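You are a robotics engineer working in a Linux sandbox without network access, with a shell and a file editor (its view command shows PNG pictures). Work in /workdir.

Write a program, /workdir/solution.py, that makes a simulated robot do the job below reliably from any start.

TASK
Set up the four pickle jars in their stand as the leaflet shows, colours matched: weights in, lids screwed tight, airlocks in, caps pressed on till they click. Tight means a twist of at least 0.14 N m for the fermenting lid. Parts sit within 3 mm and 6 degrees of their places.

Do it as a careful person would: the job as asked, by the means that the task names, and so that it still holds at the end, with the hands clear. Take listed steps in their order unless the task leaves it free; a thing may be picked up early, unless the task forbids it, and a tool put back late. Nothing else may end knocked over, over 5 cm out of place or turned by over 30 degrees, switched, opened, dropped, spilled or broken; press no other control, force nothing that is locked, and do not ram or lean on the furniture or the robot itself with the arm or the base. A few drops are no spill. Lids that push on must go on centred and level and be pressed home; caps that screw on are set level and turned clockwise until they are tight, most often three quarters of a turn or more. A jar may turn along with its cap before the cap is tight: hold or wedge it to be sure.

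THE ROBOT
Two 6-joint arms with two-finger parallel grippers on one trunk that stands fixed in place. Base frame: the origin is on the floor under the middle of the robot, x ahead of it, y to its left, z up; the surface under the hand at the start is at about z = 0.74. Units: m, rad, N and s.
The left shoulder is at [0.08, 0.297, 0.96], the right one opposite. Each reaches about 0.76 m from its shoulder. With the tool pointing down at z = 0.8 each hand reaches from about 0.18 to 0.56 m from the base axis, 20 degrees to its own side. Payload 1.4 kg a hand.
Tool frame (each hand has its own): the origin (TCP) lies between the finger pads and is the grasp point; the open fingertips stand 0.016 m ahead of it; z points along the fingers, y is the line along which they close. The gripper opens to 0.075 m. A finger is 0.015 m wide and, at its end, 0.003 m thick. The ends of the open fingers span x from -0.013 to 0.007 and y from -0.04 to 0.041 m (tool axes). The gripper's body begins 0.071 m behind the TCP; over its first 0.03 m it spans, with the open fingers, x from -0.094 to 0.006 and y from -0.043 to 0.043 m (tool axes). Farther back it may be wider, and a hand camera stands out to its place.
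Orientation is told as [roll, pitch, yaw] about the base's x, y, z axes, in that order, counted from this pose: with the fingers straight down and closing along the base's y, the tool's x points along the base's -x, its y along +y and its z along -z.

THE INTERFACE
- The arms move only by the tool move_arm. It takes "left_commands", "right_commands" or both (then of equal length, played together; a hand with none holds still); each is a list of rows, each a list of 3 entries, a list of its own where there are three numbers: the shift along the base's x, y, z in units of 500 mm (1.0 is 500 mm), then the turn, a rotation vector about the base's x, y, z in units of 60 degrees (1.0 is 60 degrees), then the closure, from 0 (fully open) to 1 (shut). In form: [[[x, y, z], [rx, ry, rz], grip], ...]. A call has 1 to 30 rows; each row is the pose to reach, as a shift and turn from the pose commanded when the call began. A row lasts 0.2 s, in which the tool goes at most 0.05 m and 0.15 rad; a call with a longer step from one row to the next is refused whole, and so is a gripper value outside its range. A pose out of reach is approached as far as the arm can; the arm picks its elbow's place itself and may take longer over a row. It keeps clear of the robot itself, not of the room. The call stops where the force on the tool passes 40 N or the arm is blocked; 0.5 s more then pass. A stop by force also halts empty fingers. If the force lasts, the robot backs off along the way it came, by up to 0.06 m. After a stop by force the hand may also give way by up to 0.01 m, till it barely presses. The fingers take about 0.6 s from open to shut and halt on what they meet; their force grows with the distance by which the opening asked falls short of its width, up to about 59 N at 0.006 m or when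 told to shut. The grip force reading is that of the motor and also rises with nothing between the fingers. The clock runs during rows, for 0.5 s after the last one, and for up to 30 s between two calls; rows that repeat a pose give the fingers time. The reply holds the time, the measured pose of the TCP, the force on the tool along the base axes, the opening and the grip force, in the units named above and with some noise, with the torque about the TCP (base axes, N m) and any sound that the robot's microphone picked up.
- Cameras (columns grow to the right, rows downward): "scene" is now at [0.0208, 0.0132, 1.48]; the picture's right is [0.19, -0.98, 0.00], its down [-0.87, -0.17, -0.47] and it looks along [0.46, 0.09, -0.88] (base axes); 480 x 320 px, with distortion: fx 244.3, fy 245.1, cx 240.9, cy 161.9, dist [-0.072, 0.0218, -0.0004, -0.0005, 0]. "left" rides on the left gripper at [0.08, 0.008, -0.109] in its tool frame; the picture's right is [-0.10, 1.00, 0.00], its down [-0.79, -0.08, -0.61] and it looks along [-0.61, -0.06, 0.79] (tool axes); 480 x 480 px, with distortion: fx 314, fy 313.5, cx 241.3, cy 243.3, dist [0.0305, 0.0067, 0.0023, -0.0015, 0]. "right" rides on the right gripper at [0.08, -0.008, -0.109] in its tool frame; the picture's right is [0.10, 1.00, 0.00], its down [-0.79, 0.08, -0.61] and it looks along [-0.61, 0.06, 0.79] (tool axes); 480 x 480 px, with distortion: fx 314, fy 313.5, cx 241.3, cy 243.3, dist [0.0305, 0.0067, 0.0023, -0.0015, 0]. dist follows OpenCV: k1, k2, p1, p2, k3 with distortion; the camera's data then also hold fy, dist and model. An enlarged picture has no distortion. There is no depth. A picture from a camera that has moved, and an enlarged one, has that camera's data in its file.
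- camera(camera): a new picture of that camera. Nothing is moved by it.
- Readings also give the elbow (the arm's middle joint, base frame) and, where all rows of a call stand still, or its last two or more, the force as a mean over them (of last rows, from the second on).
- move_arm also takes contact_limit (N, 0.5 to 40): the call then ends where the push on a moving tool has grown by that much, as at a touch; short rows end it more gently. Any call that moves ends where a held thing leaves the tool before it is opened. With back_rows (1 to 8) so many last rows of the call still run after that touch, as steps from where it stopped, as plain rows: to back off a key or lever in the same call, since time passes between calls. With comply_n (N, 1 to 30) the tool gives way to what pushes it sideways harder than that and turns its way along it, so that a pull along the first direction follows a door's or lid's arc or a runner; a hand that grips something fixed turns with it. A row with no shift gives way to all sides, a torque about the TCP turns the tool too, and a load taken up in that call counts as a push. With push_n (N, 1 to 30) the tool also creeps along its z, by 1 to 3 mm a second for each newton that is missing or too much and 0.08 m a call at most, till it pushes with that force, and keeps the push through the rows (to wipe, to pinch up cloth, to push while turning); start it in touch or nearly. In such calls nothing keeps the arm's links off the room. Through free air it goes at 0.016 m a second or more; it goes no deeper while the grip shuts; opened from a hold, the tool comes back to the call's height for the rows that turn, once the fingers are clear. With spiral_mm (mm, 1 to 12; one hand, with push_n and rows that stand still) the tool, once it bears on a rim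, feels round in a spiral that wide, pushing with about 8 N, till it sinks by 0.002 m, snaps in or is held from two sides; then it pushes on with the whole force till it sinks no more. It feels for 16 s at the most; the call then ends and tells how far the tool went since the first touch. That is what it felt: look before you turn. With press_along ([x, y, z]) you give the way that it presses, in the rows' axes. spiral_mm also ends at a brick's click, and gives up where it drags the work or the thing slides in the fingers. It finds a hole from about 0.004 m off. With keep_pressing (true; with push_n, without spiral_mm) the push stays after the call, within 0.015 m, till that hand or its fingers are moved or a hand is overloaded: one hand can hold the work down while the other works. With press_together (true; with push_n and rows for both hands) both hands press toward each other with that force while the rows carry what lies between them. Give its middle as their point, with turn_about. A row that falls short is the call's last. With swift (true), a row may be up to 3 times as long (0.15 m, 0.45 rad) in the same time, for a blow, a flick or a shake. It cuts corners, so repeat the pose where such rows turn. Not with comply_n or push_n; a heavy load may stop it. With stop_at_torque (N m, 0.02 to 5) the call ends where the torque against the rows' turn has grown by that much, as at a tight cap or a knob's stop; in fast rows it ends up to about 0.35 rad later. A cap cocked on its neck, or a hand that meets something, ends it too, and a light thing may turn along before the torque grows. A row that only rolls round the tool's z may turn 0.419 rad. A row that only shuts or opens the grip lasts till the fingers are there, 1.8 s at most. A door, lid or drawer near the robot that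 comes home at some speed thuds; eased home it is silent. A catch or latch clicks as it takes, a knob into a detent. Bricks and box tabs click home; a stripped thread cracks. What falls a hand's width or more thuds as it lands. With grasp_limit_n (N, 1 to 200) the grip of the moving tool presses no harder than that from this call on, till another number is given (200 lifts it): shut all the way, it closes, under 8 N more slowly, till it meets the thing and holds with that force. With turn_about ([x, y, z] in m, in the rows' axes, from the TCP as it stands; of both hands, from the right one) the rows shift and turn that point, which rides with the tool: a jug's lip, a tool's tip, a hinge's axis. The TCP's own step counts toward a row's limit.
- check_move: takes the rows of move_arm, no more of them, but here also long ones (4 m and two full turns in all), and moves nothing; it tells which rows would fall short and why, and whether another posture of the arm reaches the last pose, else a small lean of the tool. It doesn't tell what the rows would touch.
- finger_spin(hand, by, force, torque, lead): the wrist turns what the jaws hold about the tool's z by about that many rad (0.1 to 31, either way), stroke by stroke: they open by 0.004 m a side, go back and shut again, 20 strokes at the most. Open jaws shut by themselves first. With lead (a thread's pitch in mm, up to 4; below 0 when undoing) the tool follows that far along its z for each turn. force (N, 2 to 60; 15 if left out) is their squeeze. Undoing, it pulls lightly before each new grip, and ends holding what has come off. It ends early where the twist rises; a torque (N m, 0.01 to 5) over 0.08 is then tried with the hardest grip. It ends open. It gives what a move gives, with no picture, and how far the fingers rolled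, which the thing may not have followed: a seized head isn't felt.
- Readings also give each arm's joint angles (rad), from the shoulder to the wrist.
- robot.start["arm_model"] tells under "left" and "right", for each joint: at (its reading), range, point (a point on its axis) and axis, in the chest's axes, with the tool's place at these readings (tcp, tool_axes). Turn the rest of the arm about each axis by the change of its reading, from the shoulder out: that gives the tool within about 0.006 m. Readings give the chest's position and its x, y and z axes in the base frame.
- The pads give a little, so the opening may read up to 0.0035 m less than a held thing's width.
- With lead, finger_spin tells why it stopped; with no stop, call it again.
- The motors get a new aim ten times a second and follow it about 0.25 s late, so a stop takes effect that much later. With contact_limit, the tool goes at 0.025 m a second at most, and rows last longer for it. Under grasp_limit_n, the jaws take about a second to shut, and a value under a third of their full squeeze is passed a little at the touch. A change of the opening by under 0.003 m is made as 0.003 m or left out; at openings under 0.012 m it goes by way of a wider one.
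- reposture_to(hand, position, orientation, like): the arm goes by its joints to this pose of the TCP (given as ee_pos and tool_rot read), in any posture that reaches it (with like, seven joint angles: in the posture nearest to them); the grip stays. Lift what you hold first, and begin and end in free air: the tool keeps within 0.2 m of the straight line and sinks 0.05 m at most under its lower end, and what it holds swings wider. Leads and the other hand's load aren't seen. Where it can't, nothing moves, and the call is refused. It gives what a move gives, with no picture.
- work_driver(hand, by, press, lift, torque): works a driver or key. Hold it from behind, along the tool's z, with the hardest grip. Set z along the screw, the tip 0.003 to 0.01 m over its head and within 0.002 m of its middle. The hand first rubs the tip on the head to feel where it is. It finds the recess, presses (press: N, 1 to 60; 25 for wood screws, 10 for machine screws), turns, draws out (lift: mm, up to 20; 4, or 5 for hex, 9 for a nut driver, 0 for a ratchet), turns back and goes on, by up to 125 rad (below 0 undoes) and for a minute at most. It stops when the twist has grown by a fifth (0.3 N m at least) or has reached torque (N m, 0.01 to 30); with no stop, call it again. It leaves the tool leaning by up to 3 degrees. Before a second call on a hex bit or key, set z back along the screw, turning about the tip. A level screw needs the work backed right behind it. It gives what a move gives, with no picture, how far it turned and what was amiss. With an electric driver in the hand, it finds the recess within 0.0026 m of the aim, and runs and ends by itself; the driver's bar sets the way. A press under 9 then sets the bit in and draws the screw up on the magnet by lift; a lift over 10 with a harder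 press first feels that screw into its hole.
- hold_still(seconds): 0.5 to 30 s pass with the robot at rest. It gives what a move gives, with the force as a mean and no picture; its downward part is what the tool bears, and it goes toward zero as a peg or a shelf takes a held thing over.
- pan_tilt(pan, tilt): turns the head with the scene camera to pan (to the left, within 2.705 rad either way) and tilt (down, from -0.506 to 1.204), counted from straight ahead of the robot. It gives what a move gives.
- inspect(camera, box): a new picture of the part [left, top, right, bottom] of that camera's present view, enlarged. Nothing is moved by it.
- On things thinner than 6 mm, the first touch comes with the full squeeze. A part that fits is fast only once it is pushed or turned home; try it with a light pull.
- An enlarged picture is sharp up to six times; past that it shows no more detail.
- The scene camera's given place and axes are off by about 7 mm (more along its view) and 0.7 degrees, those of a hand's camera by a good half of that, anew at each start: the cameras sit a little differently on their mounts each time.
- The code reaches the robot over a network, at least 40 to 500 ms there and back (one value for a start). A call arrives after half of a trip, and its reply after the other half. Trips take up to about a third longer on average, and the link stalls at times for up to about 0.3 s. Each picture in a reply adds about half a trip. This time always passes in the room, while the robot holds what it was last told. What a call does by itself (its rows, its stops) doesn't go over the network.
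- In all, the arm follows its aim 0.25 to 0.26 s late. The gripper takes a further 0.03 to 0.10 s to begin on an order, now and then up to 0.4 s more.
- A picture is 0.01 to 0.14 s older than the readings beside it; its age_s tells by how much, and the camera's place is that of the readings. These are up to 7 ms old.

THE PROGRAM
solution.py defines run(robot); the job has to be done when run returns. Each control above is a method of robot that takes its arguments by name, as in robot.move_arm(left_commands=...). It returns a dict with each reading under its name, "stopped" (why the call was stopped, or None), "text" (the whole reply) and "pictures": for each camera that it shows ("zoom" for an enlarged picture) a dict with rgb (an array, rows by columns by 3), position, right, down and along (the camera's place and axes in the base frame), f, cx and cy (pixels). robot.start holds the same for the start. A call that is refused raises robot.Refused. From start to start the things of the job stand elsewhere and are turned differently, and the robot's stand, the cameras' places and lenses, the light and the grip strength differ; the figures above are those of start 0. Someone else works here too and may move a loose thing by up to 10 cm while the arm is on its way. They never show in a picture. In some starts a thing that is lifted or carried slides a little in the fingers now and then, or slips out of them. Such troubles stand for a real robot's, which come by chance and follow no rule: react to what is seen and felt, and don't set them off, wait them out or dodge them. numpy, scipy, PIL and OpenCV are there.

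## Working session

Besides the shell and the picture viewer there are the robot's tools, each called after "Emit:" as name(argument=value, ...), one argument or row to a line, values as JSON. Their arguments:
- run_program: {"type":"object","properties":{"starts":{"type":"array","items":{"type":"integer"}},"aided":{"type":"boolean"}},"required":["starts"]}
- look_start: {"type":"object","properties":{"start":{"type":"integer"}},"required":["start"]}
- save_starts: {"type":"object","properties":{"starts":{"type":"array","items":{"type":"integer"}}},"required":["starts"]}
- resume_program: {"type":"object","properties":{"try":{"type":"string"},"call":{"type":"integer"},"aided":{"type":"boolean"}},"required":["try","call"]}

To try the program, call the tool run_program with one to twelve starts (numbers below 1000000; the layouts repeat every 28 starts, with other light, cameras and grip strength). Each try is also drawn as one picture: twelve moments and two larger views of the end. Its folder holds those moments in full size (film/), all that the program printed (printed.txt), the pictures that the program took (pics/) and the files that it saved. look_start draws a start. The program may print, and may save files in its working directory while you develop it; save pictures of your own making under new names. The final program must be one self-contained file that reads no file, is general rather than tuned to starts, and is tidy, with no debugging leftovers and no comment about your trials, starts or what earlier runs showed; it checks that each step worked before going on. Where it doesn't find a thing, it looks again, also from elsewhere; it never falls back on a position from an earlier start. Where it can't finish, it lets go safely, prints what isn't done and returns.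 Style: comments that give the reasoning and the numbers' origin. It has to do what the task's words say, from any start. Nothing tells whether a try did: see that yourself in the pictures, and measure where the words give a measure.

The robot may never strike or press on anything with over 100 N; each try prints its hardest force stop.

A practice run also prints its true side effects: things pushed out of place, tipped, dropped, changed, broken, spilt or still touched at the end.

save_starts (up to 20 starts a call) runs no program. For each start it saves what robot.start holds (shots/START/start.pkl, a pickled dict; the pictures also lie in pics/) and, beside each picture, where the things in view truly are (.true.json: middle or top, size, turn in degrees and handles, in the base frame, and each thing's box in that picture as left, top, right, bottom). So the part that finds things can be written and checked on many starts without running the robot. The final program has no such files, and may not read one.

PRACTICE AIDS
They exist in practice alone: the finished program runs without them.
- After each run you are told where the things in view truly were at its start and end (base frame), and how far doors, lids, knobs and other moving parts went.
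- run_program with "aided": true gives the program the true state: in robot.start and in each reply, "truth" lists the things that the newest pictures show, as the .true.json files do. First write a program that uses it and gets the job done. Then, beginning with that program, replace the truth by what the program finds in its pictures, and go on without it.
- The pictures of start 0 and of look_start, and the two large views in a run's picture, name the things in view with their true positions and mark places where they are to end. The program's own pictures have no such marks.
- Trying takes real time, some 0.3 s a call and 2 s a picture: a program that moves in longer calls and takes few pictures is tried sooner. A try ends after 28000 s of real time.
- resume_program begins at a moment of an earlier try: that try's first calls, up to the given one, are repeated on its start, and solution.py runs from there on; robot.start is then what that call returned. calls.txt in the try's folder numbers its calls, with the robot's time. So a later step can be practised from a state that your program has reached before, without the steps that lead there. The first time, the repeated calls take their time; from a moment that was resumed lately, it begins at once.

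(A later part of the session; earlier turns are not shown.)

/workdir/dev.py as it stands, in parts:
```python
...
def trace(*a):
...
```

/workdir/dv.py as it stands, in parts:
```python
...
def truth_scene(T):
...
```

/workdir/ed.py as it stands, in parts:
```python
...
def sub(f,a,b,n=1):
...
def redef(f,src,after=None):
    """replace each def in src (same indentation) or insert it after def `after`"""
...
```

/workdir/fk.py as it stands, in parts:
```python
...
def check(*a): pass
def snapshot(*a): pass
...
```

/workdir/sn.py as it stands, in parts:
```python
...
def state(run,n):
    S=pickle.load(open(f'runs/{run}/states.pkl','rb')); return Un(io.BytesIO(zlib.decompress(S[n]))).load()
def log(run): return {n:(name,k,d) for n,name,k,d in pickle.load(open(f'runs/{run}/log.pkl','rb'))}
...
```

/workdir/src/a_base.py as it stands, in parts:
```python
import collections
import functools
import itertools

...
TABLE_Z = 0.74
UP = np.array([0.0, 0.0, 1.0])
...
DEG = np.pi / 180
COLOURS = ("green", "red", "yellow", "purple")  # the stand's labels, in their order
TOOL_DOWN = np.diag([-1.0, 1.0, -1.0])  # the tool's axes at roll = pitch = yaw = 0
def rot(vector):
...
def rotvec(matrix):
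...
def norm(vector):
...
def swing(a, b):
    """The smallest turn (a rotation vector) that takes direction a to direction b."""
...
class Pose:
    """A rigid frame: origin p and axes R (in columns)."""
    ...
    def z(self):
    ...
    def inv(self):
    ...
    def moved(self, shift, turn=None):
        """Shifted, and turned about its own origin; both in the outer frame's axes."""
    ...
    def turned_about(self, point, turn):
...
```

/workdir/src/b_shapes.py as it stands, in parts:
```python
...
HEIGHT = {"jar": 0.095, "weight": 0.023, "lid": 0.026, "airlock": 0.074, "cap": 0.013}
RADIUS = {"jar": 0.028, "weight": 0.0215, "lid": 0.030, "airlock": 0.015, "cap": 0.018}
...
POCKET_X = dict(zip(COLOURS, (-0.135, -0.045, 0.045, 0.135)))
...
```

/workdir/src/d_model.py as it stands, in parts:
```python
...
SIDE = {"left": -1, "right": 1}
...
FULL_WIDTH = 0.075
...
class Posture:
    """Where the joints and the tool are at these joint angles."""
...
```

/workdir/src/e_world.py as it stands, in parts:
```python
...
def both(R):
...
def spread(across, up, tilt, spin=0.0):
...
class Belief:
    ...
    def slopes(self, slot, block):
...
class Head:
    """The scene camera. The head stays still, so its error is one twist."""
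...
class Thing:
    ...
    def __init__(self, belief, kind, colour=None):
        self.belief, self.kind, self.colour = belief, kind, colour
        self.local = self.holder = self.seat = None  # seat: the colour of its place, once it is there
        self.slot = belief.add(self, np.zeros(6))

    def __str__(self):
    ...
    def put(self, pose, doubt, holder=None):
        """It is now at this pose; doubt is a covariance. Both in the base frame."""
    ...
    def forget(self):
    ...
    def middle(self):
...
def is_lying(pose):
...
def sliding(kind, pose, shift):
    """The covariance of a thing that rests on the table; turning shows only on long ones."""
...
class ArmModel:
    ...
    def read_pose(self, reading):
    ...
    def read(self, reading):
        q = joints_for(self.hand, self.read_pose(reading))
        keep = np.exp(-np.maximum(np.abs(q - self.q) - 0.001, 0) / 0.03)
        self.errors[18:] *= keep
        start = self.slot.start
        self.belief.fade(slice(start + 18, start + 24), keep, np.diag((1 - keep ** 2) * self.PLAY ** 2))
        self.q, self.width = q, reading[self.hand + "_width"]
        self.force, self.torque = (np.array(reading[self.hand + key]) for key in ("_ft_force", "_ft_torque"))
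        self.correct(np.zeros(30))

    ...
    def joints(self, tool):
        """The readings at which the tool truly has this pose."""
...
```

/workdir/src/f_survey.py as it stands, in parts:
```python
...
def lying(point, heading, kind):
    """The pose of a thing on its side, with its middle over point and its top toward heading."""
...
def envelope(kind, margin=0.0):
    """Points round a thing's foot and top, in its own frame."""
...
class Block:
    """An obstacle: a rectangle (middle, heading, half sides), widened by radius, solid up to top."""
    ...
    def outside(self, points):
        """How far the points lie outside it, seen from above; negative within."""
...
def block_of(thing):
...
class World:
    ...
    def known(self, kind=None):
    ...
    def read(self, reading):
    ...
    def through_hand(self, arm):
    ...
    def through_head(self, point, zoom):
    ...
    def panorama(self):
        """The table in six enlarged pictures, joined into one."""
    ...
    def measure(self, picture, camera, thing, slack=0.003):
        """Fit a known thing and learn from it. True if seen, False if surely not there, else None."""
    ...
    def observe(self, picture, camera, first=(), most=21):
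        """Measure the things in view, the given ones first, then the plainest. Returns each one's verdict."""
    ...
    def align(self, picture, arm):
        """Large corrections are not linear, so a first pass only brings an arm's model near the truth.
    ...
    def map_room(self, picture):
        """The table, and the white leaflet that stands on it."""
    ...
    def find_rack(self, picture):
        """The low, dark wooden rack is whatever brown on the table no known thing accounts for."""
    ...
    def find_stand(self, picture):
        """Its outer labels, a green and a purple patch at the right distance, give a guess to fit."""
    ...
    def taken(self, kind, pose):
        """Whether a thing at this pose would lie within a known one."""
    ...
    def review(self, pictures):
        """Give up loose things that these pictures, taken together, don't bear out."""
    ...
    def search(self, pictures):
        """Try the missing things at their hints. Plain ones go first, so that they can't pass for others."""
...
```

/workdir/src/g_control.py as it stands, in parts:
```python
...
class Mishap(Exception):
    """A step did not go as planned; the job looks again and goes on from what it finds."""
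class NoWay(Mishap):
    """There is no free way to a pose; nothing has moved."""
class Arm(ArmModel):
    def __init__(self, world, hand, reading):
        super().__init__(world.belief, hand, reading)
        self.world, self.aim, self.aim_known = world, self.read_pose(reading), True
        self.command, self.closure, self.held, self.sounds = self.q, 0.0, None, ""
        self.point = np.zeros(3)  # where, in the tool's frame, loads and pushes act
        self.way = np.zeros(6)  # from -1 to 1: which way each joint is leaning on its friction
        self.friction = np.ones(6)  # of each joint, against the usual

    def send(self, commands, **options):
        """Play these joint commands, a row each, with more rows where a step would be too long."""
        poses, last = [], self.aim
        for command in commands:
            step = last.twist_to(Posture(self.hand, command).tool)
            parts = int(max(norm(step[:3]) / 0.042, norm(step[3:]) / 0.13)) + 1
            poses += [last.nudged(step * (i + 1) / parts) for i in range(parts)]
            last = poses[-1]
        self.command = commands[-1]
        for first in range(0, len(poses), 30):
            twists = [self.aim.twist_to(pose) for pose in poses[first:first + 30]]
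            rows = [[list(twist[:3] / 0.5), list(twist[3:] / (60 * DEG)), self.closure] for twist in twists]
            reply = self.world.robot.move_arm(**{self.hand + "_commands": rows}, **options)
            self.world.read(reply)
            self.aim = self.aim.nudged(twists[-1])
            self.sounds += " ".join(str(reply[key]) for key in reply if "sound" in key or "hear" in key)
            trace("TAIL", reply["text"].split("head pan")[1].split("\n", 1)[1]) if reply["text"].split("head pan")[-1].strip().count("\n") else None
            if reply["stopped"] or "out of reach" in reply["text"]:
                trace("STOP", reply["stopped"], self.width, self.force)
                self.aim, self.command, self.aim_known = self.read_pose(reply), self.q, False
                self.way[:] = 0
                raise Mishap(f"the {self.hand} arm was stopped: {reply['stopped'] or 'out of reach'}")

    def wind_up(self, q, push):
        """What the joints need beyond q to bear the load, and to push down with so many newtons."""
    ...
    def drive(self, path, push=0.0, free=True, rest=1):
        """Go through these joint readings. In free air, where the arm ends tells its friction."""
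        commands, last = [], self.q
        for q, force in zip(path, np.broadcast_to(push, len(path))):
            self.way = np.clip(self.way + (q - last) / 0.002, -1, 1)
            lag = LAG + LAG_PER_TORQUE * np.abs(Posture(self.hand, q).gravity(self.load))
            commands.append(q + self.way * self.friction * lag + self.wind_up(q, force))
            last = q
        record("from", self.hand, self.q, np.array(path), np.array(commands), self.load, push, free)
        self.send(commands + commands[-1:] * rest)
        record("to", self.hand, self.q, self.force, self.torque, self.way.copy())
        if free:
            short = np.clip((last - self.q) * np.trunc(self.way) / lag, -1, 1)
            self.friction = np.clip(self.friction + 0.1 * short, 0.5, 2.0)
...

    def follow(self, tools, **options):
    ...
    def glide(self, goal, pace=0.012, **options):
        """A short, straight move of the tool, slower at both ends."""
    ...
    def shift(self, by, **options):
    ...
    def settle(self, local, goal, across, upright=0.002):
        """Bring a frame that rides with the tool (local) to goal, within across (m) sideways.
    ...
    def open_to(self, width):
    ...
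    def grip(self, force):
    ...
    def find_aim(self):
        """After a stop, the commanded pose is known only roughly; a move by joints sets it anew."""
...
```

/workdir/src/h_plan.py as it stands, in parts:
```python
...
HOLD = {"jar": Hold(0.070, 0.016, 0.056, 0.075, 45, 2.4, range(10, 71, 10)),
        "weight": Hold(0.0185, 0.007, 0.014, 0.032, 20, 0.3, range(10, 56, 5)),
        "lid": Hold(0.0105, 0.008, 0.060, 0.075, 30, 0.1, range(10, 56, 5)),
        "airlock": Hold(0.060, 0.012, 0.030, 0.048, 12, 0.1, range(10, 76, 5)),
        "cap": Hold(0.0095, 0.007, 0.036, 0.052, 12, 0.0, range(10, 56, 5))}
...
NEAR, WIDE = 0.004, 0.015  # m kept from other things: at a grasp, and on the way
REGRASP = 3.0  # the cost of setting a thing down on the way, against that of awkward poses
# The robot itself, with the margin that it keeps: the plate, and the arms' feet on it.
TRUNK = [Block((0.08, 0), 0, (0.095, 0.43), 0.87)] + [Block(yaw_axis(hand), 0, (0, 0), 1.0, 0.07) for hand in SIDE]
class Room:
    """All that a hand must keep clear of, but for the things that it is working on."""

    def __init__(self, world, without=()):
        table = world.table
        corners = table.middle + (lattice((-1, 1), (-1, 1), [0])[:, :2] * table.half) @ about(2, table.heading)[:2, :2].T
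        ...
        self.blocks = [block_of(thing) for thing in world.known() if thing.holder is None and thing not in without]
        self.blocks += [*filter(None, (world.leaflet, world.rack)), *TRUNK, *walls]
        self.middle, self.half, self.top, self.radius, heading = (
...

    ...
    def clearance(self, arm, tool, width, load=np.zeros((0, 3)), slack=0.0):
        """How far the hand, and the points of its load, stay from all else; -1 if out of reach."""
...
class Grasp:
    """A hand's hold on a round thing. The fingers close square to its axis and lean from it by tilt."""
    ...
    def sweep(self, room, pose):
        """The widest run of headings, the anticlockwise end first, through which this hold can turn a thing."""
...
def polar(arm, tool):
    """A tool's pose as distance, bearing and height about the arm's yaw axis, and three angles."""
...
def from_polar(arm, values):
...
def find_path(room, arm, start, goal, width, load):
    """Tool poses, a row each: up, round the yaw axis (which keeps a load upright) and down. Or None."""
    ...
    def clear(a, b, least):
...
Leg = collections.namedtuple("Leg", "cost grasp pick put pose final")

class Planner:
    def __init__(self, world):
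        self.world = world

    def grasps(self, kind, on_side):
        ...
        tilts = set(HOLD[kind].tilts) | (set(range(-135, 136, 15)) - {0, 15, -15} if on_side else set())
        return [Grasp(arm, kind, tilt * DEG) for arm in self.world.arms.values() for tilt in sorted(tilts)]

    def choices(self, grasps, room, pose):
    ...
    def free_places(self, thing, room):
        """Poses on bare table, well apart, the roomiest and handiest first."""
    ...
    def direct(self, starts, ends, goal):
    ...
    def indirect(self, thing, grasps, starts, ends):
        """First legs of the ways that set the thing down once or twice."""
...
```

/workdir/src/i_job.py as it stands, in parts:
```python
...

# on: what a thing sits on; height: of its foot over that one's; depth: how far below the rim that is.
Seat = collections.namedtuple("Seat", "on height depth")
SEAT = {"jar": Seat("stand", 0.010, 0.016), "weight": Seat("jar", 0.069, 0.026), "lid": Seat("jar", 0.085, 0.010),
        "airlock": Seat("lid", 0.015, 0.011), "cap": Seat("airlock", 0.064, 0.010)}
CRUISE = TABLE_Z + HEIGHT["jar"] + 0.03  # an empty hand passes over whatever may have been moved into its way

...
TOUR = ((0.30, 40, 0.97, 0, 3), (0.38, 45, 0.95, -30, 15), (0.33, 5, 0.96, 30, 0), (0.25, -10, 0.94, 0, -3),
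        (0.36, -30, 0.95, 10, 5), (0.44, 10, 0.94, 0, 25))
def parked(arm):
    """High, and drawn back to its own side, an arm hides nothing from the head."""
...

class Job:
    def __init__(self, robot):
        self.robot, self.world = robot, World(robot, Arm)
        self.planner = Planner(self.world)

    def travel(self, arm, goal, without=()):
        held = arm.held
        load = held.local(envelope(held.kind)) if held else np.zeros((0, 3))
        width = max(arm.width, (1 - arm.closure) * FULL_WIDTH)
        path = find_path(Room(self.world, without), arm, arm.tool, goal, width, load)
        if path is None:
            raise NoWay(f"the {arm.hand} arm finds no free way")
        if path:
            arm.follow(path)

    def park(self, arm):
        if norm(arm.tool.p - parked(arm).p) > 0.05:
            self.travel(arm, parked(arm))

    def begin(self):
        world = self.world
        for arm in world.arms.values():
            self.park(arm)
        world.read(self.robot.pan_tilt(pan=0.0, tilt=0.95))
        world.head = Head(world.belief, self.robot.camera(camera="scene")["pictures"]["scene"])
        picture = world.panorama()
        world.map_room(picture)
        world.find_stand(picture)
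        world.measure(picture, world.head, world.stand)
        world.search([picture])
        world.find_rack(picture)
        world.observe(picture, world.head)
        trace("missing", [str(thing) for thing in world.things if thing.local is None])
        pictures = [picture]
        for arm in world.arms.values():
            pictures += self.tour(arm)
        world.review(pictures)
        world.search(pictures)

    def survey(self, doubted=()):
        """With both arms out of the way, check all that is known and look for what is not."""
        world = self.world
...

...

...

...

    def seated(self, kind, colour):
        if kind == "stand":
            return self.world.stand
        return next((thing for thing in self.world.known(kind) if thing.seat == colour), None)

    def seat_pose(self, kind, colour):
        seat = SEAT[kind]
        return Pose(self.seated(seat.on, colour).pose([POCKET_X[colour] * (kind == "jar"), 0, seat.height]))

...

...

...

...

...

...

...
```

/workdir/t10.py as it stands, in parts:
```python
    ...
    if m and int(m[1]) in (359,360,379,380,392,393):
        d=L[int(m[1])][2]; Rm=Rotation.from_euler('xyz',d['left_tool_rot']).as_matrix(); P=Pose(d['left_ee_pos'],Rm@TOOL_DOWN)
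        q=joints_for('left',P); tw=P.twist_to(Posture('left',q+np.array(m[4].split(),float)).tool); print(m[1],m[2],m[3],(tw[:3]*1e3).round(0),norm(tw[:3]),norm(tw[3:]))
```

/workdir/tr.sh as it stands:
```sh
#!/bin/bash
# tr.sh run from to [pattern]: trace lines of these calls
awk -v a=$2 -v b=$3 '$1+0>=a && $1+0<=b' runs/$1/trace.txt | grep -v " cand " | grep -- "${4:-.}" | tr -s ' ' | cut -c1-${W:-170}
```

```bash
cd /workdir
python3 - <<'E'
from ed import *
s=open('src/i_job.py').read()
head=s[:s.index('class Job:')]
head=head.replace('''# on: what a thing sits on; height: of its foot over that one's; depth: how far below the rim that is.
Seat = collections.namedtuple("Seat", "on height depth")
SEAT = {"jar": Seat("stand", 0.010, 0.016), "weight": Seat("jar", 0.069, 0.026), "lid": Seat("jar", 0.085, 0.010),
        "airlock": Seat("lid", 0.015, 0.011), "cap": Seat("airlock", 0.064, 0.010)}
''','''# In the leaflet's order. on: what a thing sits on; height: of its foot over that one's; depth: how far
# below the rim that is; loose: how much higher it stands until it is turned or pressed home.
Seat = collections.namedtuple("Seat", "on height depth loose")
SEAT = {"jar": Seat("stand", 0.010, 0.016, 0.0), "weight": Seat("jar", 0.069, 0.026, 0.002),
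        "lid": Seat("jar", 0.081, 0.014, 0.005), "airlock": Seat("lid", 0.0145, 0.0115, 0.003),
        "cap": Seat("airlock", 0.064, 0.010, 0.003)}
ASIDE = 0.001 * np.array([[0, 0, 0], [0, 0, 0], [1, 0, 0], [-0.5, 0.9, 0], [-0.5, -0.9, 0]])  # where else to try a seat
# The lid needs 0.14 N m. The wrist's friction adds up to 0.09 to the reading, so that is what means nothing.
FREE_TORQUE, TIGHT_TORQUE = 0.11, 0.24
PATIENCE = 8  # mishaps that one step of the leaflet may have
''')
open('src/i_job.py','w').write(head+'''class Job:
    def __init__(self, robot):
        self.robot, self.world = robot, World(robot, Arm)
        self.planner = Planner(self.world)
        self.doubted = None  # the thing that is being worked on
        self.wary = True  # whether a neighbour that seems to be gone is a reason to look round

    # Looking round.

    def travel(self, arm, goal):
        held = arm.held
        load = held.local(envelope(held.kind)) if held else np.zeros((0, 3))
        width = max(arm.width, (1 - arm.closure) * FULL_WIDTH)
        path = find_path(Room(self.world), arm, arm.tool, goal, width, load)
        if path is None:
            raise NoWay(f"the {arm.hand} arm finds no free way")
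        if path:
            arm.follow(path)

    def park(self, arms):
        for arm in arms:
            if norm(arm.tool.p - parked(arm).p) > 0.05:
                self.travel(arm, parked(arm))

    def begin(self):
        world = self.world
        self.park(world.arms.values())
        world.read(self.robot.pan_tilt(pan=0.0, tilt=0.95))
        world.head = Head(world.belief, self.robot.camera(camera="scene")["pictures"]["scene"])
        picture = world.panorama()
        world.map_room(picture)
        world.find_stand(picture)
        world.measure(picture, world.head, world.stand)
        world.search([picture])
        world.find_rack(picture)
        world.observe(picture, world.head)
        self.tour(picture)

    def tour(self, panorama):
        """Views from many postures show what the head can't see, and how each arm differs from its readings."""
        world, pictures = self.world, [panorama]
        for arm in world.arms.values():
            side, first = SIDE[arm.hand], len(pictures)
            for out, bearing, height, turn, tilt in TOUR:
                try:
                    self.travel(arm, from_polar(arm, [out, side * bearing * DEG, height, side * turn * DEG, 0, -tilt * DEG]))
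                except NoWay:
                    continue
                pictures.append(world.through_hand(arm))
                if len(pictures) <= first + 3:
                    world.align(pictures[-1], arm)
                world.observe(pictures[-1], arm, most=12)
            self.park([arm])
        world.review(pictures)
        world.search(pictures)
        trace("missing", [str(thing) for thing in world.things if thing.local is None])

    def survey(self):
        """With both arms out of the way, check all that is known and look for what is not."""
        world = self.world
        self.park(world.arms.values())
        picture = world.panorama()
        if not world.measure(picture, world.head, world.stand):
            before = world.stand.pose
            world.find_stand(picture)
            for thing in world.known():
                if thing.seat:
                    thing.put(world.stand.pose @ before.inv() @ thing.pose, spread(0.003, 0.001, DEG))
        verdicts = world.observe(picture, world.head)
        lost = [thing for thing in world.known()[1:] if thing.holder is None and not verdicts.get(thing)
                and (thing is self.doubted or verdicts.get(thing) is False)]
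        trace("LOST", [(str(thing), thing.pose.p, verdicts.get(thing)) for thing in lost])
        seats = {thing: (thing.local, thing.seat, thing.fast) for thing in lost if thing.seat}
        for thing in lost:
            thing.forget()
        world.search([picture])
        if any(thing.local is None for thing in lost) and not any(arm.held for arm in world.arms.values()):
            self.tour(picture)
        for thing, state in seats.items():  # what was in its place is only given up if it shows elsewhere
            if thing.local is None:
                thing.local, thing.seat, thing.fast = state
        world.observe(picture, world.head)
        self.wary, self.doubted = bool(lost), None
        trace("missing", [str(thing) for thing in world.things if thing.local is None])

    def look(self, arm, things, zoom=None):
        """Measure these things, and others near, with the hand's camera and the head's. Verdicts by thing."""
        world = self.world
        verdicts = world.observe(world.through_hand(arm), arm, things, most=7)
        if zoom:
            picture = world.through_head(things[0].middle, zoom)
            for thing, verdict in world.observe(picture, world.head, things, most=6).items():
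                if verdict or verdicts.get(thing) is None:
                    verdicts[thing] = verdict
        check(things)
        return verdicts

    # Choosing what to do next.

    def done(self, kind, colour):
        thing = self.world.seated(kind, colour)
        return thing is not None and (thing.fast or kind not in ("lid", "cap"))

    def seat_pose(self, kind, colour):
        seat = SEAT[kind]
        return Pose(self.world.seated(seat.on, colour).pose([POCKET_X[colour] * (kind == "jar"), 0, seat.height]))

    def standoff(self, thing, colour):
        return thing.pose.p - self.seat_pose(thing.kind, colour).p

    def open_places(self, kind):
        """The colours at which all that comes before this kind is done, and this one is not."""
        earlier = list(SEAT)[:list(SEAT).index(kind)]
        return [colour for colour in COLOURS if all(self.done(each, colour) for each in earlier) and not self.done(kind, colour)]

    def plan(self, kind):
        """The next thing to move, the colour of the place that it is bound for, and the carry."""
        world, planner = self.world, self.planner
        held = [arm.held for arm in world.arms.values() if arm.held]
        if held and held[0].kind != kind:
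            return held[0], None, planner.aside(held[0])
        for thing in [] if held else planner.hemmed_in(kind):
            with contextlib.suppress(NoWay):
                return thing, None, planner.aside(thing)
        loose = held or [thing for thing in world.known(kind) if thing.seat is None]
        grasps = planner.grasps(kind, any(is_lying(thing.pose) for thing in loose))
        starts = {thing: planner.starts(thing, grasps) for thing in loose}
        goals = {colour: self.seat_pose(kind, colour) for colour in self.open_places(kind)}
        ends = {colour: planner.choices(grasps, Room(world, world.stack(colour)), goal) for colour, goal in goals.items()}
        pairs = [(thing, colour) for thing in loose for colour in goals if thing.colour in (None, colour)]
        legs = {(thing, colour): planner.direct(starts[thing], ends[colour], goals[colour]) for thing, colour in pairs}
        options = [(thing, colour, cheapest(found)) for (thing, colour), found in legs.items() if found]
        if options:  # first serve what has the fewest other partners
            return min(options, key=lambda option: (min(sum(other[i] is option[i] for other in options) for i in (0, 1)),
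                                                    option[2].cost))
        for thing, colour in pairs:
            found = starts[thing] and planner.indirect(thing, grasps, starts[thing], ends[colour])
            if found:
                return thing, colour, cheapest(found)
        for other in held or [other for thing in loose for other in planner.in_the_way(thing, grasps)]:
            with contextlib.suppress(NoWay):
                return other, None, planner.aside(other)
        raise NoWay(f"no {kind} is found that can be brought to its place")

    # Taking and letting go.

    def approach(self, thing, grasp, tool):
        """Bring the open fingers round a thing, as tool is to it now; it may be moved meanwhile."""
        arm, planned, rise = grasp.arm, thing.pose, grasp.rise(thing.pose)
        self.park(other for other in self.world.arms.values() if other is not arm)
        arm.closure = 1 - grasp.hold.opening / FULL_WIDTH

        def at(height):
            if is_lying(planned):
                return (thing.pose @ planned.inv() @ tool).moved(UP * height)
            return tool.moved(thing.pose.p - planned.p + UP * height)

        high = max(rise, CRUISE - tool.p[2])
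        self.travel(arm, at(high))
        for other, verdict in self.confirm(arm, thing, 3).items():
            if verdict is False and self.wary and other.seat is None and norm(other.middle - thing.middle) < 0.2:
                raise Mishap(f"the {other} is not where it was")
        if high > rise + 0.03:
            arm.glide(at(rise), 0.02)
            self.confirm(arm, thing)
        arm.glide(at(rise))
        arm.glide(at(0.0))
        self.confirm(arm, thing)
        arm.settle(Pose(), at(0.0), 0.0015)

    def confirm(self, arm, thing, zoom=None):
        verdicts = self.look(arm, [thing], zoom)
        if not verdicts.get(thing) and not zoom:
            verdicts = self.look(arm, [thing], 5)
        if not verdicts.get(thing):
            raise Mishap(f"the {thing} is not where it should be")
        return verdicts

    def take(self, thing, grasp):
        arm, hold = grasp.arm, grasp.hold
        arm.grip(hold.force)
        if abs(arm.width - hold.width) > 0.005:
            raise Mishap(f"the grip on the {thing} is {arm.width * 1000:.0f} mm wide")
        local = arm.tool.inv() @ thing.pose  # the pads centre it, and set its axis square to their travel
        local = Pose(local.p, rot(swing(local.z, local.z * [1, 0, 1])) @ local.R)
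        local.p[1] = 0.0
        axes = both(arm.tool.R)
        doubt = axes @ np.diag(np.square([0.001, 0.0003, 0.001, 0.4 * DEG, DEG, 0.4 * DEG])) @ axes.T
        thing.put(arm.tool @ local, doubt, arm)
        arm.held, arm.grasp, arm.load, arm.point = thing, grasp, hold.load, local(UP * HEIGHT[thing.kind] / 2)

    def release(self, arm):
        """Let go of the held thing, which is in its seat or on the table."""
        thing, pose = arm.held, arm.held.pose
        arm.load = 0.0
        arm.press(0.0)
        arm.open_to(min(FULL_WIDTH, HOLD[thing.kind].width + (0.008 if thing.kind == "weight" else 0.02)))
        arm.held = None
        if thing.seat:
            seat = SEAT[thing.kind]
            pose = self.seat_pose(thing.kind, thing.seat).moved(UP * seat.loose * (thing.kind in ("lid", "cap") and not thing.fast))
            thing.rest(pose, spread(0.002 if thing.kind == "weight" else 0.001, 0.002, 1.5 * DEG), self.world.seated(seat.on, thing.seat))
        else:
            pose = lying(thing.middle, np.arctan2(*pose.z[1::-1]), thing.kind) if is_lying(pose) else Pose(np.r_[pose.p[:2], TABLE_Z])
            thing.rest(pose, sliding(thing.kind, pose, 0.002), arm)

    def withdraw(self, thing, grasp):
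        """Lift the open hand off a thing, and see that it has stayed."""
        grasp.arm.shift(UP * (grasp.rise(thing.pose) + 0.01))
        self.confirm(grasp.arm, thing, 6)
        if thing.seat:
            off, tilt = self.standoff(thing, thing.seat), np.arccos(min(1.0, thing.pose.z[2]))
            trace("REP seated", thing, (off * 1e3).round(1), round(tilt / DEG, 1))
            seat = SEAT[thing.kind]
            if norm(off[:2]) > 0.006 or off[2] > (seat.depth + seat.loose) / 2 or tilt > 8 * DEG:
                thing.seat, thing.fast = None, False
                raise Mishap(f"the {thing} does not sit in its place")

    def tool_for(self, thing, pose, like):
        """The tool's pose, turned as little as can be from like, that gives the held thing this pose."""
        R = rot(swing(like.R @ thing.local.z, pose.z)) @ like.R
        return Pose(pose.p - R @ thing.local.p, R)

    def set_down(self, thing, leg):
        arm = thing.holder
        self.travel(arm, self.tool_for(thing, leg.pose, leg.put).moved(UP * 0.03))
        self.confirm(arm, thing, 3)
        arm.glide(self.tool_for(thing, leg.pose, leg.put), 0.006, free=False)
        arm.press(2.0)

    # Fitting.

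    def sight(self, thing, colour, zoom):
        """Measure the held thing against what it goes into."""
        below, stand = self.world.seated(SEAT[thing.kind].on, colour), self.world.stand
        verdicts = self.look(thing.holder, list(dict.fromkeys([thing, below, stand])), zoom)
        if not verdicts.get(thing):
            raise Mishap(f"the {thing} is not seen in the hand")
        if not verdicts.get(below) and not verdicts.get(stand):
            raise Mishap(f"the {below} is not where it was")

    def insert(self, thing, colour, leg):
        """Lower the held thing into its seat. If it stays on the rim, lift it, measure anew and try again."""
        arm, seat = thing.holder, SEAT[thing.kind]

        def over(gap):
            return self.tool_for(thing, self.seat_pose(thing.kind, colour), leg.put).moved(UP * gap)

        self.travel(arm, over(seat.depth + 0.03))
        self.sight(thing, colour, 4)
        for aside in ASIDE:
            arm.glide(over(seat.depth + 0.008))
            self.sight(thing, colour, 6)
            arm.settle(thing.local, (over(seat.depth + 0.003) @ thing.local).moved(aside), 0.0005)
            check([thing])
            arm.glide(over(seat.loose).moved(aside), 0.004, free=False)
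            trace("REP down", thing, (self.standoff(thing, colour) * 1e3).round(1))
            if thing.kind != "weight":
                arm.sink(4.0)
            trace("REP sunk", thing, (self.standoff(thing, colour) * 1e3).round(1))
            if self.standoff(thing, colour)[2] < (seat.depth + seat.loose) / 2:
                thing.seat = colour
                return
            arm.press(0.0)
        raise Mishap(f"the {thing} does not go in")

    def centre(self, weight, grasp):
        """The jar leaves a weight 3 mm of play, so it is let go in the very middle; twice if need be."""
        arm = grasp.arm
        for again in (True, True, False):
            self.look(arm, [weight, self.world.seated("jar", weight.seat)], 6)
            arm.settle(weight.local, self.seat_pose("weight", weight.seat).moved(UP * SEAT["weight"].loose)
                       @ Pose(R=rot(swing(weight.pose.z, UP)) @ weight.pose.R), 0.0005, 0.0015)
            self.release(arm)
            self.look(arm, [weight, self.world.seated("jar", weight.seat)], 6)
            trace("REP centred", (self.standoff(weight, weight.seat) * 1e3).round(1))
            if not again or norm(self.standoff(weight, weight.seat)[:2]) < 0.0018:
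                return
            self.take(weight, grasp)
            arm.shift(UP * 0.003)

    def twist(self, arm, axis, angle, push):
        """Turn the held thing clockwise about an upright axis, while the push down changes to so many newtons."""
        pose = arm.held.pose
        level = arm.tool.turned_about(pose.p, swing(pose.z, UP)).moved((axis - pose.p) * [1, 1, 0])
        count = int(np.ceil(max(angle / (4.5 * DEG), abs(push - arm.push) / 3 + 2)))
        pushes = np.minimum(push, arm.push + 3.0 * np.arange(1, count + 1))
        arm.follow([level.turned_about(axis, -UP * angle * (i + 1) / count) for i in range(count)], push=pushes, free=False)

    def screw(self, lid):
        """Turn the lid, stroke by stroke. The jar would turn along, so at the end it is wedged into its
        pocket by a push on the lid: each newton holds about 0.011 N m."""
        jar, room = self.world.seated("jar", lid.seat), Room(self.world, self.world.stack(lid.seat))
        sweeps = {grasp: grasp.sweep(room, Pose(lid.pose.p)) for grasp in self.planner.grasps("lid", False)}
        grasp = max(sweeps, key=lambda grasp: min(len(sweeps[grasp]), 26) - grasp.tilt / (2 * DEG)
                    - 100 * (len(sweeps[grasp]) < 6) - 10 * self.planner.distrust(lid, grasp))
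        arm, headings = grasp.arm, sweeps[grasp]
        trace("PLAN screw", grasp, len(headings))
        if len(headings) < 6:
            raise NoWay(f"no hand has room to turn the {lid}")
        self.planner.tried.append((lid, grasp))
        self.approach(lid, grasp, grasp.tool(Pose(lid.pose.p), headings[0]))
        turned, torques = 0.0, []
        while turned < 6 * np.pi:
            self.take(lid, grasp)
            arm.press(6.0)
            left = headings[0] - headings[-1]
            while left > 12 * DEG and not lid.fast:
                snug = sum(torque > FREE_TORQUE for torque in torques)
                angle = min(left, (20 if snug else 45) * DEG)
                self.twist(arm, jar.pose.p, angle, min(28.0, 19.0 + 1.5 * snug) if snug or turned > 4 * np.pi else 10.0)
                left, turned = left - angle, turned + angle
                torques.append(arm.torque[2])
                trace("REP turn", round(turned / DEG), arm.push, arm.torque[2], (self.standoff(lid, lid.seat) * 1e3).round(1))
                lid.fast = min(torques[-2:]) > TIGHT_TORQUE and len(torques) > 1
            self.release(arm)
            if lid.fast:
                return self.withdraw(lid, grasp)
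            arm.follow([grasp.tool(Pose(lid.pose.p), heading) for heading in headings[::-1]])
            self.confirm(arm, lid)
            arm.settle(Pose(), grasp.tool(Pose(lid.pose.p), headings[0]), 0.002)
        raise Mishap(f"the {lid} does not get tight")

    def press_home(self, thing):
        arm = thing.holder
        arm.sounds = ""
        for force in np.arange(6.0, min(arm.most_push(), 14 if thing.kind == "airlock" else 26), 2.0):
            arm.press(force)
            trace("REP press", thing, force, (self.standoff(thing, thing.seat) * 1e3).round(1), arm.force, arm.sounds)
            if "click" in arm.sounds:
                thing.fast = True
                break

    def step(self, kind):
        """One carry, or the finishing of a thing that is loosely in its place."""
        for colour in self.open_places(kind):
            if self.world.seated(kind, colour):
                if kind == "cap":
                    self.world.seated(kind, colour).fast = True
                    return
                return self.screw(self.world.seated(kind, colour))
        thing, colour, leg = self.plan(kind)
        trace("PLAN", thing, thing.pose.p, colour, leg.grasp, round(leg.cost, 2), leg.final)
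        arm, self.doubted = leg.grasp.arm, thing
        self.planner.tried.append((thing, leg.grasp))
        if not arm.held:
            self.approach(thing, leg.grasp, leg.pick)
            self.take(thing, leg.grasp)
            arm.shift(UP * 0.03)
            self.confirm(arm, thing)
        if not leg.final:
            self.set_down(thing, leg)
        else:
            self.insert(thing, colour, leg)
        if leg.final and kind == "weight":
            self.centre(thing, leg.grasp)
        else:
            if leg.final and kind in ("airlock", "cap"):
                self.press_home(thing)
            self.release(arm)
        self.withdraw(thing, leg.grasp)

    def get_clear(self):
        """After a mishap: let go of what is seated or lost, and lift the hands."""
        for arm in self.world.arms.values():
            thing = arm.held
            if thing and (thing.seat or abs(arm.width - HOLD[thing.kind].width) > 0.005):
                self.doubted = thing
                self.release(arm)
            elif not thing and arm.closure == 1:
                arm.open_to(arm.width + 0.015)
            top = max([CRUISE] + [thing.middle[2] + HEIGHT[thing.kind] / 2 + 0.03 for thing in self.world.known()[1:]
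                                  if thing.holder is None and norm((thing.middle - arm.tool.p)[:2]) < 0.05])
            if arm.tool.p[2] < top:
                arm.shift(UP * (top - arm.tool.p[2]), free=arm.aim_known)
            arm.find_aim()

    def stage(self, kind):
        mishaps, troubled = 0, False
        while self.open_places(kind) and mishaps <= PATIENCE:
            try:
                if troubled:
                    self.get_clear()
                    self.survey()
                    troubled = False
                self.step(kind)
                self.planner.tried.clear()
                self.wary, self.doubted = True, None
            except Mishap as mishap:
                trace("MISHAP", mishap)
                print(f"{mishap}; looking again")
                mishaps, troubled = mishaps + 1, True
            snapshot(self)


def run(robot):
    job = Job(robot)
    job.begin()
    snapshot(job)
    for kind in SEAT:
        job.stage(kind)
    job.get_clear()
    job.survey()
    print("not done:", [f"{colour} {kind}" for kind in SEAT for colour in COLOURS if not job.done(kind, colour)])
''')
sub('a_base.py','import collections\n','import collections\nimport contextlib\n')
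sub('e_world.py','''# seat: the colour of its place, once it is there
''','''# seat: the colour of its place, once it is there
        self.fast = False  # screwed tight or clicked home
''')
sub('e_world.py','''        self.local = self.holder = self.seat = None

''','''        self.local, self.holder, self.seat, self.fast = None, None, None, False

''')
redef('f_survey.py','''
    def seated(self, kind, colour):
        return self.stand if kind == "stand" else next((thing for thing in self.known(kind) if thing.seat == colour), None)

    def stack(self, colour):
        return [thing for thing in self.known() if thing.seat == colour]
''',after='known')
sub('g_control.py','''self.command, self.closure, self.held, self.sounds = self.q, 0.0, None, ""
''','''self.command, self.closure, self.push, self.sounds = self.q, 0.0, 0.0, ""
        self.held = self.grasp = None
''')
sub('g_control.py','''self.aim, self.command, self.aim_known = self.read_pose(reply), self.q, False
''','''self.aim, self.command, self.push, self.aim_known = self.read_pose(reply), self.q, 0.0, False
''')
sub('g_control.py','''            last = q
''','''            last, self.push = q, force
''')
redef('g_control.py','''
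    def press(self, force):
        """Push straight down from where the tool is with so many newtons, changing by about 3 N a row."""
        self.way[:] = 0
        rows = 1 + int(abs(force - self.push) / 3)
        self.drive([self.q] * rows, push=np.linspace(self.push, force, rows + 1)[1:], free=False)

    def sink(self, force):
        """Push down until the tool goes no deeper; going down uses the wind-up, so it is renewed."""
        for _ in range(5):
            height = self.tool.p[2]
            self.press(force)
            if height - self.tool.p[2] < 0.001:
                break

    def most_push(self):
        """A still arm whose command lies over 0.1 m from its tool counts as blocked."""
        posture = Posture(self.hand, self.q)
        return 0.105 / norm(posture.slopes(posture.tool.p)[:3] @ self.wind_up(self.q, self.load + 1))
''')
sub('h_plan.py','''    def __init__(self, world, without=()):
''','''    def __init__(self, world, without=(), extra=()):
''')
sub('h_plan.py','*TRUNK, *walls]','*TRUNK, *walls, *extra]')
sub('h_plan.py','''class Planner:
    def __init__(self, world):
        self.world = world
''','''def cheapest(legs):
    if not legs:
        raise NoWay("there is no way to move it")
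    return min(legs, key=lambda leg: leg.cost)


class Planner:
    def __init__(self, world):
        self.world = world
        self.tried = []  # things and grasps since the last step that went well
        self.vetted = {}  # where each thing lay when it was found to stay within reach

    def distrust(self, thing, grasp):
        return sum(other is thing and used.arm is grasp.arm and abs(used.tilt - grasp.tilt) < 8 * DEG for other, used in self.tried)
''')
sub('h_plan.py','''        return [Grasp(arm, kind, tilt * DEG) for arm in self.world.arms.values() for tilt in sorted(tilts)]
''','''        return [Grasp(arm, kind, tilt * DEG) for arm in self.world.arms.values() for tilt in sorted(tilts)]
''')
redef('h_plan.py','''
    def starts(self, thing, grasps):
        """The ways to take a thing, or the one in which it is held."""
        if thing.holder:
            held = thing.holder.grasp
            return {grasp: (0.0, thing.holder.tool) for grasp in grasps
                    if (grasp.arm, grasp.tilt) == (held.arm, held.tilt)}
        found = self.choices(grasps, Room(self.world, [thing]), thing.pose)
        return {grasp: (cost + 0.5 * self.distrust(thing, grasp), tool) for grasp, (cost, tool) in found.items()}

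    def later_room(self, thing):
        """The room when this thing's turn comes: the earlier kinds are off the table and in the stand."""
        kinds, world = list(STACK_TOP), self.world
        gone = [other for kind in kinds[:kinds.index(thing.kind) + 1] for other in world.known(kind)]
        stacks = [Block(world.stand.pose([x, 0, 0]), 0, (0, 0), TABLE_Z + top, RADIUS[kind])
                  for x in POCKET_X.values() for kind, top in list(STACK_TOP.items())[:kinds.index(thing.kind) + 1]]
        return Room(world, gone, stacks)

    def hemmed_in(self, kind):
        """Things of later kinds that could not be taken any more from behind the filled stand."""
        kinds = list(STACK_TOP)
        for thing in (thing for later in kinds[kinds.index(kind) + 1:] for thing in self.world.known(later)):
            if thing.seat is None and norm(self.vetted.get(thing, 0) - thing.pose.p) > 0.01:
                if self.choices(self.grasps(thing.kind, is_lying(thing.pose)), self.later_room(thing), thing.pose):
                    self.vetted[thing] = thing.pose.p
                else:
                    yield thing

    def in_the_way(self, thing, grasps):
        """Loose neighbours without which a thing could be taken."""
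        return [other for other in self.world.known()[1:] if other is not thing and other.seat is None
                and norm(other.middle - thing.middle) < 0.2 and self.choices(grasps, Room(self.world, [thing, other]), thing.pose)]

    def aside(self, thing):
        """A carry to a free place from which the thing can be taken in its turn."""
        grasps, room, later = self.grasps(thing.kind, is_lying(thing.pose)), Room(self.world, [thing]), self.later_room(thing)
        starts, legs = self.starts(thing, grasps), []
        for pose in self.free_places(thing, room) if starts else []:
            rest = min((cost for cost, _ in self.choices(grasps, later, pose).values()), default=None)
            if rest is not None and (thing.holder or norm(pose.p - thing.pose.p) > 0.06):
                legs += [Leg(starts[grasp][0] + cost + rest, grasp, starts[grasp][1], tool, pose, False)
                         for grasp, (cost, tool) in self.choices(starts, room, pose).items()]
        return cheapest(legs)
''',after='choices')
sub('h_plan.py','''REGRASP = 3.0''','''STACK_TOP = {"jar": 0.105, "weight": 0.105, "lid": 0.108, "airlock": 0.18, "cap": 0.185}  # in the stand, over the table
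REGRASP = 3.0''')
E
cat > xf.py <<'E'
def main(robot): run_job(robot)
E
python3 mk.py xf.py && cat fk.py
```

```text
"""kinematic fake: tests planning/logic on saved layouts, no vision"""
from dv import *
import dv,glob
def check(*a): pass
def snapshot(*a): pass
dv.record=dv.check=check; dv.snapshot=snapshot
class Fake:
    Refused=RuntimeError
    def __init__(s,n):
        s.start=pickle.load(open(f'shots/{n}/start.pkl','rb')); s.r={k:v for k,v in s.start.items() if k!='pictures'}; s.calls=0; s.rows=0
    def move_arm(s,**k):
        s.calls+=1
        for h in SIDE:
            rows=k.get(h+'_commands')
            if not rows: continue
            s.rows+=len(rows); a=s.job.world.arms[h]; last=np.zeros(6)
            for r in rows:
                t=np.r_[np.array(r[0])*0.5,np.array(r[1])*60*DEG]
                assert norm((t-last)[:3])<0.05 and norm(rotvec(rot(t[3:])@rot(last[3:]).T))<0.15,(t,last); last=t
            q=s.goal if s.goal is not None else a.q; s.goal=None
            p=Posture(h,q).tool
            s.r[h+'_ee_pos']=p.p; s.r[h+'_tool_rot']=Rotation.from_matrix(p.R@TOOL_DOWN).as_euler('xyz')
            s.r[h+'_width']=s.w if rows[-1][2]==1 else 0.075*(1-rows[-1][2])
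        return dict(s.r,stopped=None,text='')
_drive=Arm.drive
def drive(self,path,*a,**k):
    self.world.robot.goal=path[-1]; _drive(self,path,*a,**k)
Arm.drive=drive
def layout(n):
    T=[]
    for f in glob.glob(f'shots/{n}/pics/*.true.json'):
        for t in json.load(open(f))['things']:
            if not any(u['centre']==t['centre'] for u in T): T.append(t)
    return T
def make(n):
    R=Fake(n); R.goal=None; j=Job(R); R.job=j; W=j.world
    j.look=lambda arm,things,*a,**k:{t:True for t in things}
    for a in W.arms.values(): j.park(a)
    T=layout(n)
    for k,c,p in truth_scene(T):
        t=next(t for t in W.things if t.kind==k and t.local is None and (c is None or t.colour==c)); t.put(p,np.zeros((6,6)))
    _pick=j.pick
    def pick(thing,leg): R.w=HOLD[thing.kind].width; return _pick(thing,leg)
    j.pick=pick
    return R,j
if __name__=='__main__':
    for n in sys.argv[1:]:
        if n=='v': dv.VERBOSE=True; continue
        R,j=make(int(n)); t0=time.time(); out=[]
        _plan=j.plan
        def plan(kind):
            r=_plan(kind); out.append(f"{kind[0]}{r[2].grasp.arm.hand[0].upper()}{r[2].grasp.tilt/DEG:.0f}{'' if r[2].final else '*'}"); return r
        j.plan=plan
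        try:
            for kind in ('jar','weight','lid','airlock','cap'):
                while any(t.seat is None for t in j.world.known(kind)) and any(j.seated(SEAT[kind].on,c) and not j.seated(kind,c) for c in COLOURS): j.step(kind)
        except Mishap as e: out.append('!! '+str(e))
        except AttributeError as e: out.append('(short)')
        print(n,' '.join(out),R.calls,R.rows,round(time.time()-t0))
```

```bash
cd /workdir && grep -n "STOP\|MISHAP\|LOST" runs/013_start1/trace.txt | cut -c1-260; n=$(grep -m1 STOP runs/013_start1/trace.txt | cut -d' ' -f1); W=200 ./tr.sh 013_start1 $((n-3)) $((n+5)) "drive\|TRUTH"
```

```text
519:135 MISHAP the purple jar is not where it was
589:156 STOP stopped in row 5 (left hand): the held thing left the tool; the commanded pose is now the measured one 0.0458 [ 0.9  0.3 -2.2]
590:156 MISHAP the left arm was stopped: stopped in row 5 (left hand): the held thing left the tool; the commanded pose is now the measured one
153 TRUTH purple jar [13.2 5.2 0.5] z 0.787 tilt 0/0.0
154 drive left 1 short [ 0.9 -4.5 0. 9.1 3.1 -3.3] way [ 0. -1. 0. -1. 1. 1.] F [ 4.8 -0.1 -2.2] [ 0.01 0. -0.04] w 0.0749
158 drive left 6 short [-0.2 -2.8 -8.6 4.1 2.1 1.1] way [-0. -1. -1. 1. -0. -0.] F [ 0.2 -0.4 -1.6] [-0.02 -0.06 0. ] w 0.0749
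```

```bash
cd /workdir && python3 - <<'E'
from ed import *
redef('i_job.py','''
    def get_clear(self):
        """After a mishap: let go of what is seated or badly held, and lift the hands."""
        for arm in self.world.arms.values():
            thing = arm.held
            if thing and thing.seat:
                self.release(arm)
            elif thing and abs(arm.width - HOLD[thing.kind].width) > 0.005:
                arm.held, arm.load = None, 0.0
                thing.forget()
            if not arm.held and arm.closure == 1 and arm.width > 0.003:
                arm.open_to(arm.width + 0.012)  # only a little, since the fingers may be within a jar
            top = max([CRUISE] + [block_of(other).top + 0.03 for other in self.world.known()
                                  if other.holder is None and block_of(other).outside(arm.tool.p) < 0.02])
            if arm.tool.p[2] < top:
                arm.shift(UP * (top - arm.tool.p[2]), free=arm.aim_known)
            arm.find_aim()
''')
sub('i_job.py','''        if any(thing.local is None for thing in lost) and not any(arm.held for arm in world.arms.values()):
''','''        if len(world.known()) < len(world.things) and not any(arm.held for arm in world.arms.values()):
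''')
sub('i_job.py','self.wary, self.doubted = bool(lost), None','self.wary, self.doubted = bool(lost), None')
E
cat > fk.py <<'E'
"""kinematic fake: tests planning/logic, no vision. fk.py N (saved layout) or RUN (state after begin)"""
from sn import *
import glob
class Fake:
    Refused=RuntimeError
    def __init__(s,start):
        s.start=start; s.r={k:v for k,v in s.start.items() if k!='pictures'}; s.calls=0; s.rows=0; s.goal=None; s.w=0
    def move_arm(s,**k):
        s.calls+=1
        for h in SIDE:
            rows=k.get(h+'_commands')
            if not rows: continue
            s.rows+=len(rows); a=s.job.world.arms[h]; last=np.zeros(6)
            for r in rows:
                t=np.r_[np.array(r[0])*0.5,np.array(r[1])*60*DEG]
                assert norm((t-last)[:3])<0.05 and norm(rotvec(rot(t[3:])@rot(last[3:]).T))<0.15,(t,last); last=t
            q=s.goal if s.goal is not None else a.q; s.goal=None
            p=Posture(h,q).tool
            s.r[h+'_ee_pos']=p.p; s.r[h+'_tool_rot']=Rotation.from_matrix(p.R@TOOL_DOWN).as_euler('xyz')
            s.r[h+'_width']=s.w if rows[-1][2]==1 else 0.075*(1-rows[-1][2]); s.r[h+'_ft_torque']=[0,0,0.3]
        return dict(s.r,stopped=None,text='',sound='click')
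_drive=Arm.drive
def drive(self,path,*a,**k):
    self.world.robot.goal=path[-1]; _drive(self,path,*a,**k)
Arm.drive=drive
def layout(n):
    T=[]
    for f in glob.glob(f'shots/{n}/pics/*.true.json'):
        for t in json.load(open(f))['things']:
            if not any(u['centre']==t['centre'] for u in T): T.append(t)
    return T
def make(n):
    if n.isdigit():
        R=Fake(pickle.load(open(f'shots/{n}/start.pkl','rb'))); j=Job(R); W=j.world; R.job=j
        j.park(W.arms.values())
        for k,c,p in truth_scene(layout(n)):
            t=next(t for t in W.things if t.kind==k and t.local is None and (c is None or t.colour==c)); t.put(p,np.zeros((6,6)))
    else:
        run,_,k=n.partition('@'); k=int(k or min(pickle.load(open(f'runs/{run}/states.pkl','rb')))); j=state(run,k); L=log(run)
        R=Fake(next(L[i][2] for i in range(k,0,-1) if 'left_ee_pos' in L[i][2])); j.robot=j.world.robot=R; R.job=j
    j.look=lambda arm,things,*a,**k:{t:True for t in things}
    _take=j.take
    def take(thing,g): R.w=HOLD[thing.kind].width; return _take(thing,g)
    j.take=take
    return R,j
def trial(n):
    R,j=make(n); t0=time.time(); out=[]
    _app=j.approach; _sd=j.set_down
    def app(t,g,tool): out.append(f"{'s' if t.seat else t.kind[0]}{g.arm.hand[0].upper()}{g.tilt/DEG:.0f}"); return _app(t,g,tool)
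    def sd(t,l): out[-1]+='*'; return _sd(t,l)
    j.approach=app; j.set_down=sd
    for kind in SEAT:
        try:
            for _ in range(20):
                if j.open_places(kind): j.step(kind); j.planner.tried.clear()
        except Mishap as e:
            left=[t.pose.p[:2].round(3) for t in j.world.known(kind) if not t.seat]
            if left: out.append(f'!! {e} {left}')
    return f"{n} {' '.join(out)} | {R.calls} {R.rows} {round(time.time()-t0)}s"
if __name__=='__main__':
    from multiprocessing import Pool
    for line in Pool(min(8,len(sys.argv)-1)).imap(trial,sys.argv[1:]): print(line)
E
nproc; python3 fk.py 1 3 8 9
```

```text
2
1 jR20 jL30 jR40 jL50 wR15 wL20 wL25 wR35 lR25 sR20 lR30 sL30 lR45 !! the right arm finds no free way [array([ 0.674, -0.078])]* !! the right arm finds no free way [array([0.653, 0.055]), array([0.56 , 0.236])] | 176 1573 10s
3 jR20 jR20 jL30 jR40 wL10 wL15 wL30 wL40 lR20 sL10 lR25 sL10 aL15 aL20 cR15 | 214 1761 10s
8 jL10 jL20 jL40 jR50 wL15 wL20 wL25 wL55 lL20 sL15 lL45 sL10 aL15 aL25 cR40 | 205 1584 9s
9 jR20 jR10 jR30 jR50 wR15 wL25 wL30 wR35 lR20 sR10 lR20 sR10 aR15 aR40 cR20 | 202 1590 9s
```

```bash
cd /workdir && cat > t11.py <<'E'
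from fk import *
R,j=make('1')
try:
    for kind in SEAT:
        while j.open_places(kind): j.step(kind)
except Mishap as e: print(e)
a=j.world.arms['right']; t=a.held; room=Room(j.world); load=t.local(envelope(t.kind)); print(polar(a,a.tool),a.q)
for h in np.arange(0,0.2,0.02):
    P=a.tool.moved(UP*h); print(round(h,2),room.clearance(a,P,a.width,load,0.055),a.joints(P))
E
python3 t11.py
```

```text
the right arm finds no free way
[ 0.6487  0.3432  0.7875  0.5273  0.0002 -0.7851] [ 0.2678  1.3564  0.5535  0.5366  1.1544 -0.4497]
0.0 0.00842071215482142 [ 0.2678  1.3564  0.5535  0.5368  1.1544 -0.4497]
0.02 0.00842071215482142 [ 0.2676  1.3387  0.5097  0.5983  1.1543 -0.4498]
0.04 -1.0 [ 0.2675  1.3394  0.429   0.6783  1.1542 -0.45  ]
0.06 -1.0 [ 0.2673  1.3972  0.2323  0.8173  1.1541 -0.4501]
0.08 -1.0 [ 0.2672  1.3595  0.2324  0.8552  1.154  -0.4502]
0.1 -1.0 [ 0.267   1.3224  0.2324  0.8924  1.1539 -0.4504]
0.12 -1.0 [ 0.2668  1.286   0.2325  0.9289  1.1538 -0.4505]
0.14 -1.0 [ 0.2667  1.2505  0.2326  0.9646  1.1537 -0.4506]
0.16 -1.0 [ 0.2665  1.2157  0.2326  0.9995  1.1536 -0.4508]
0.18 -1.0 [ 0.2664  1.1819  0.2327  1.0335  1.1535 -0.4509]
```

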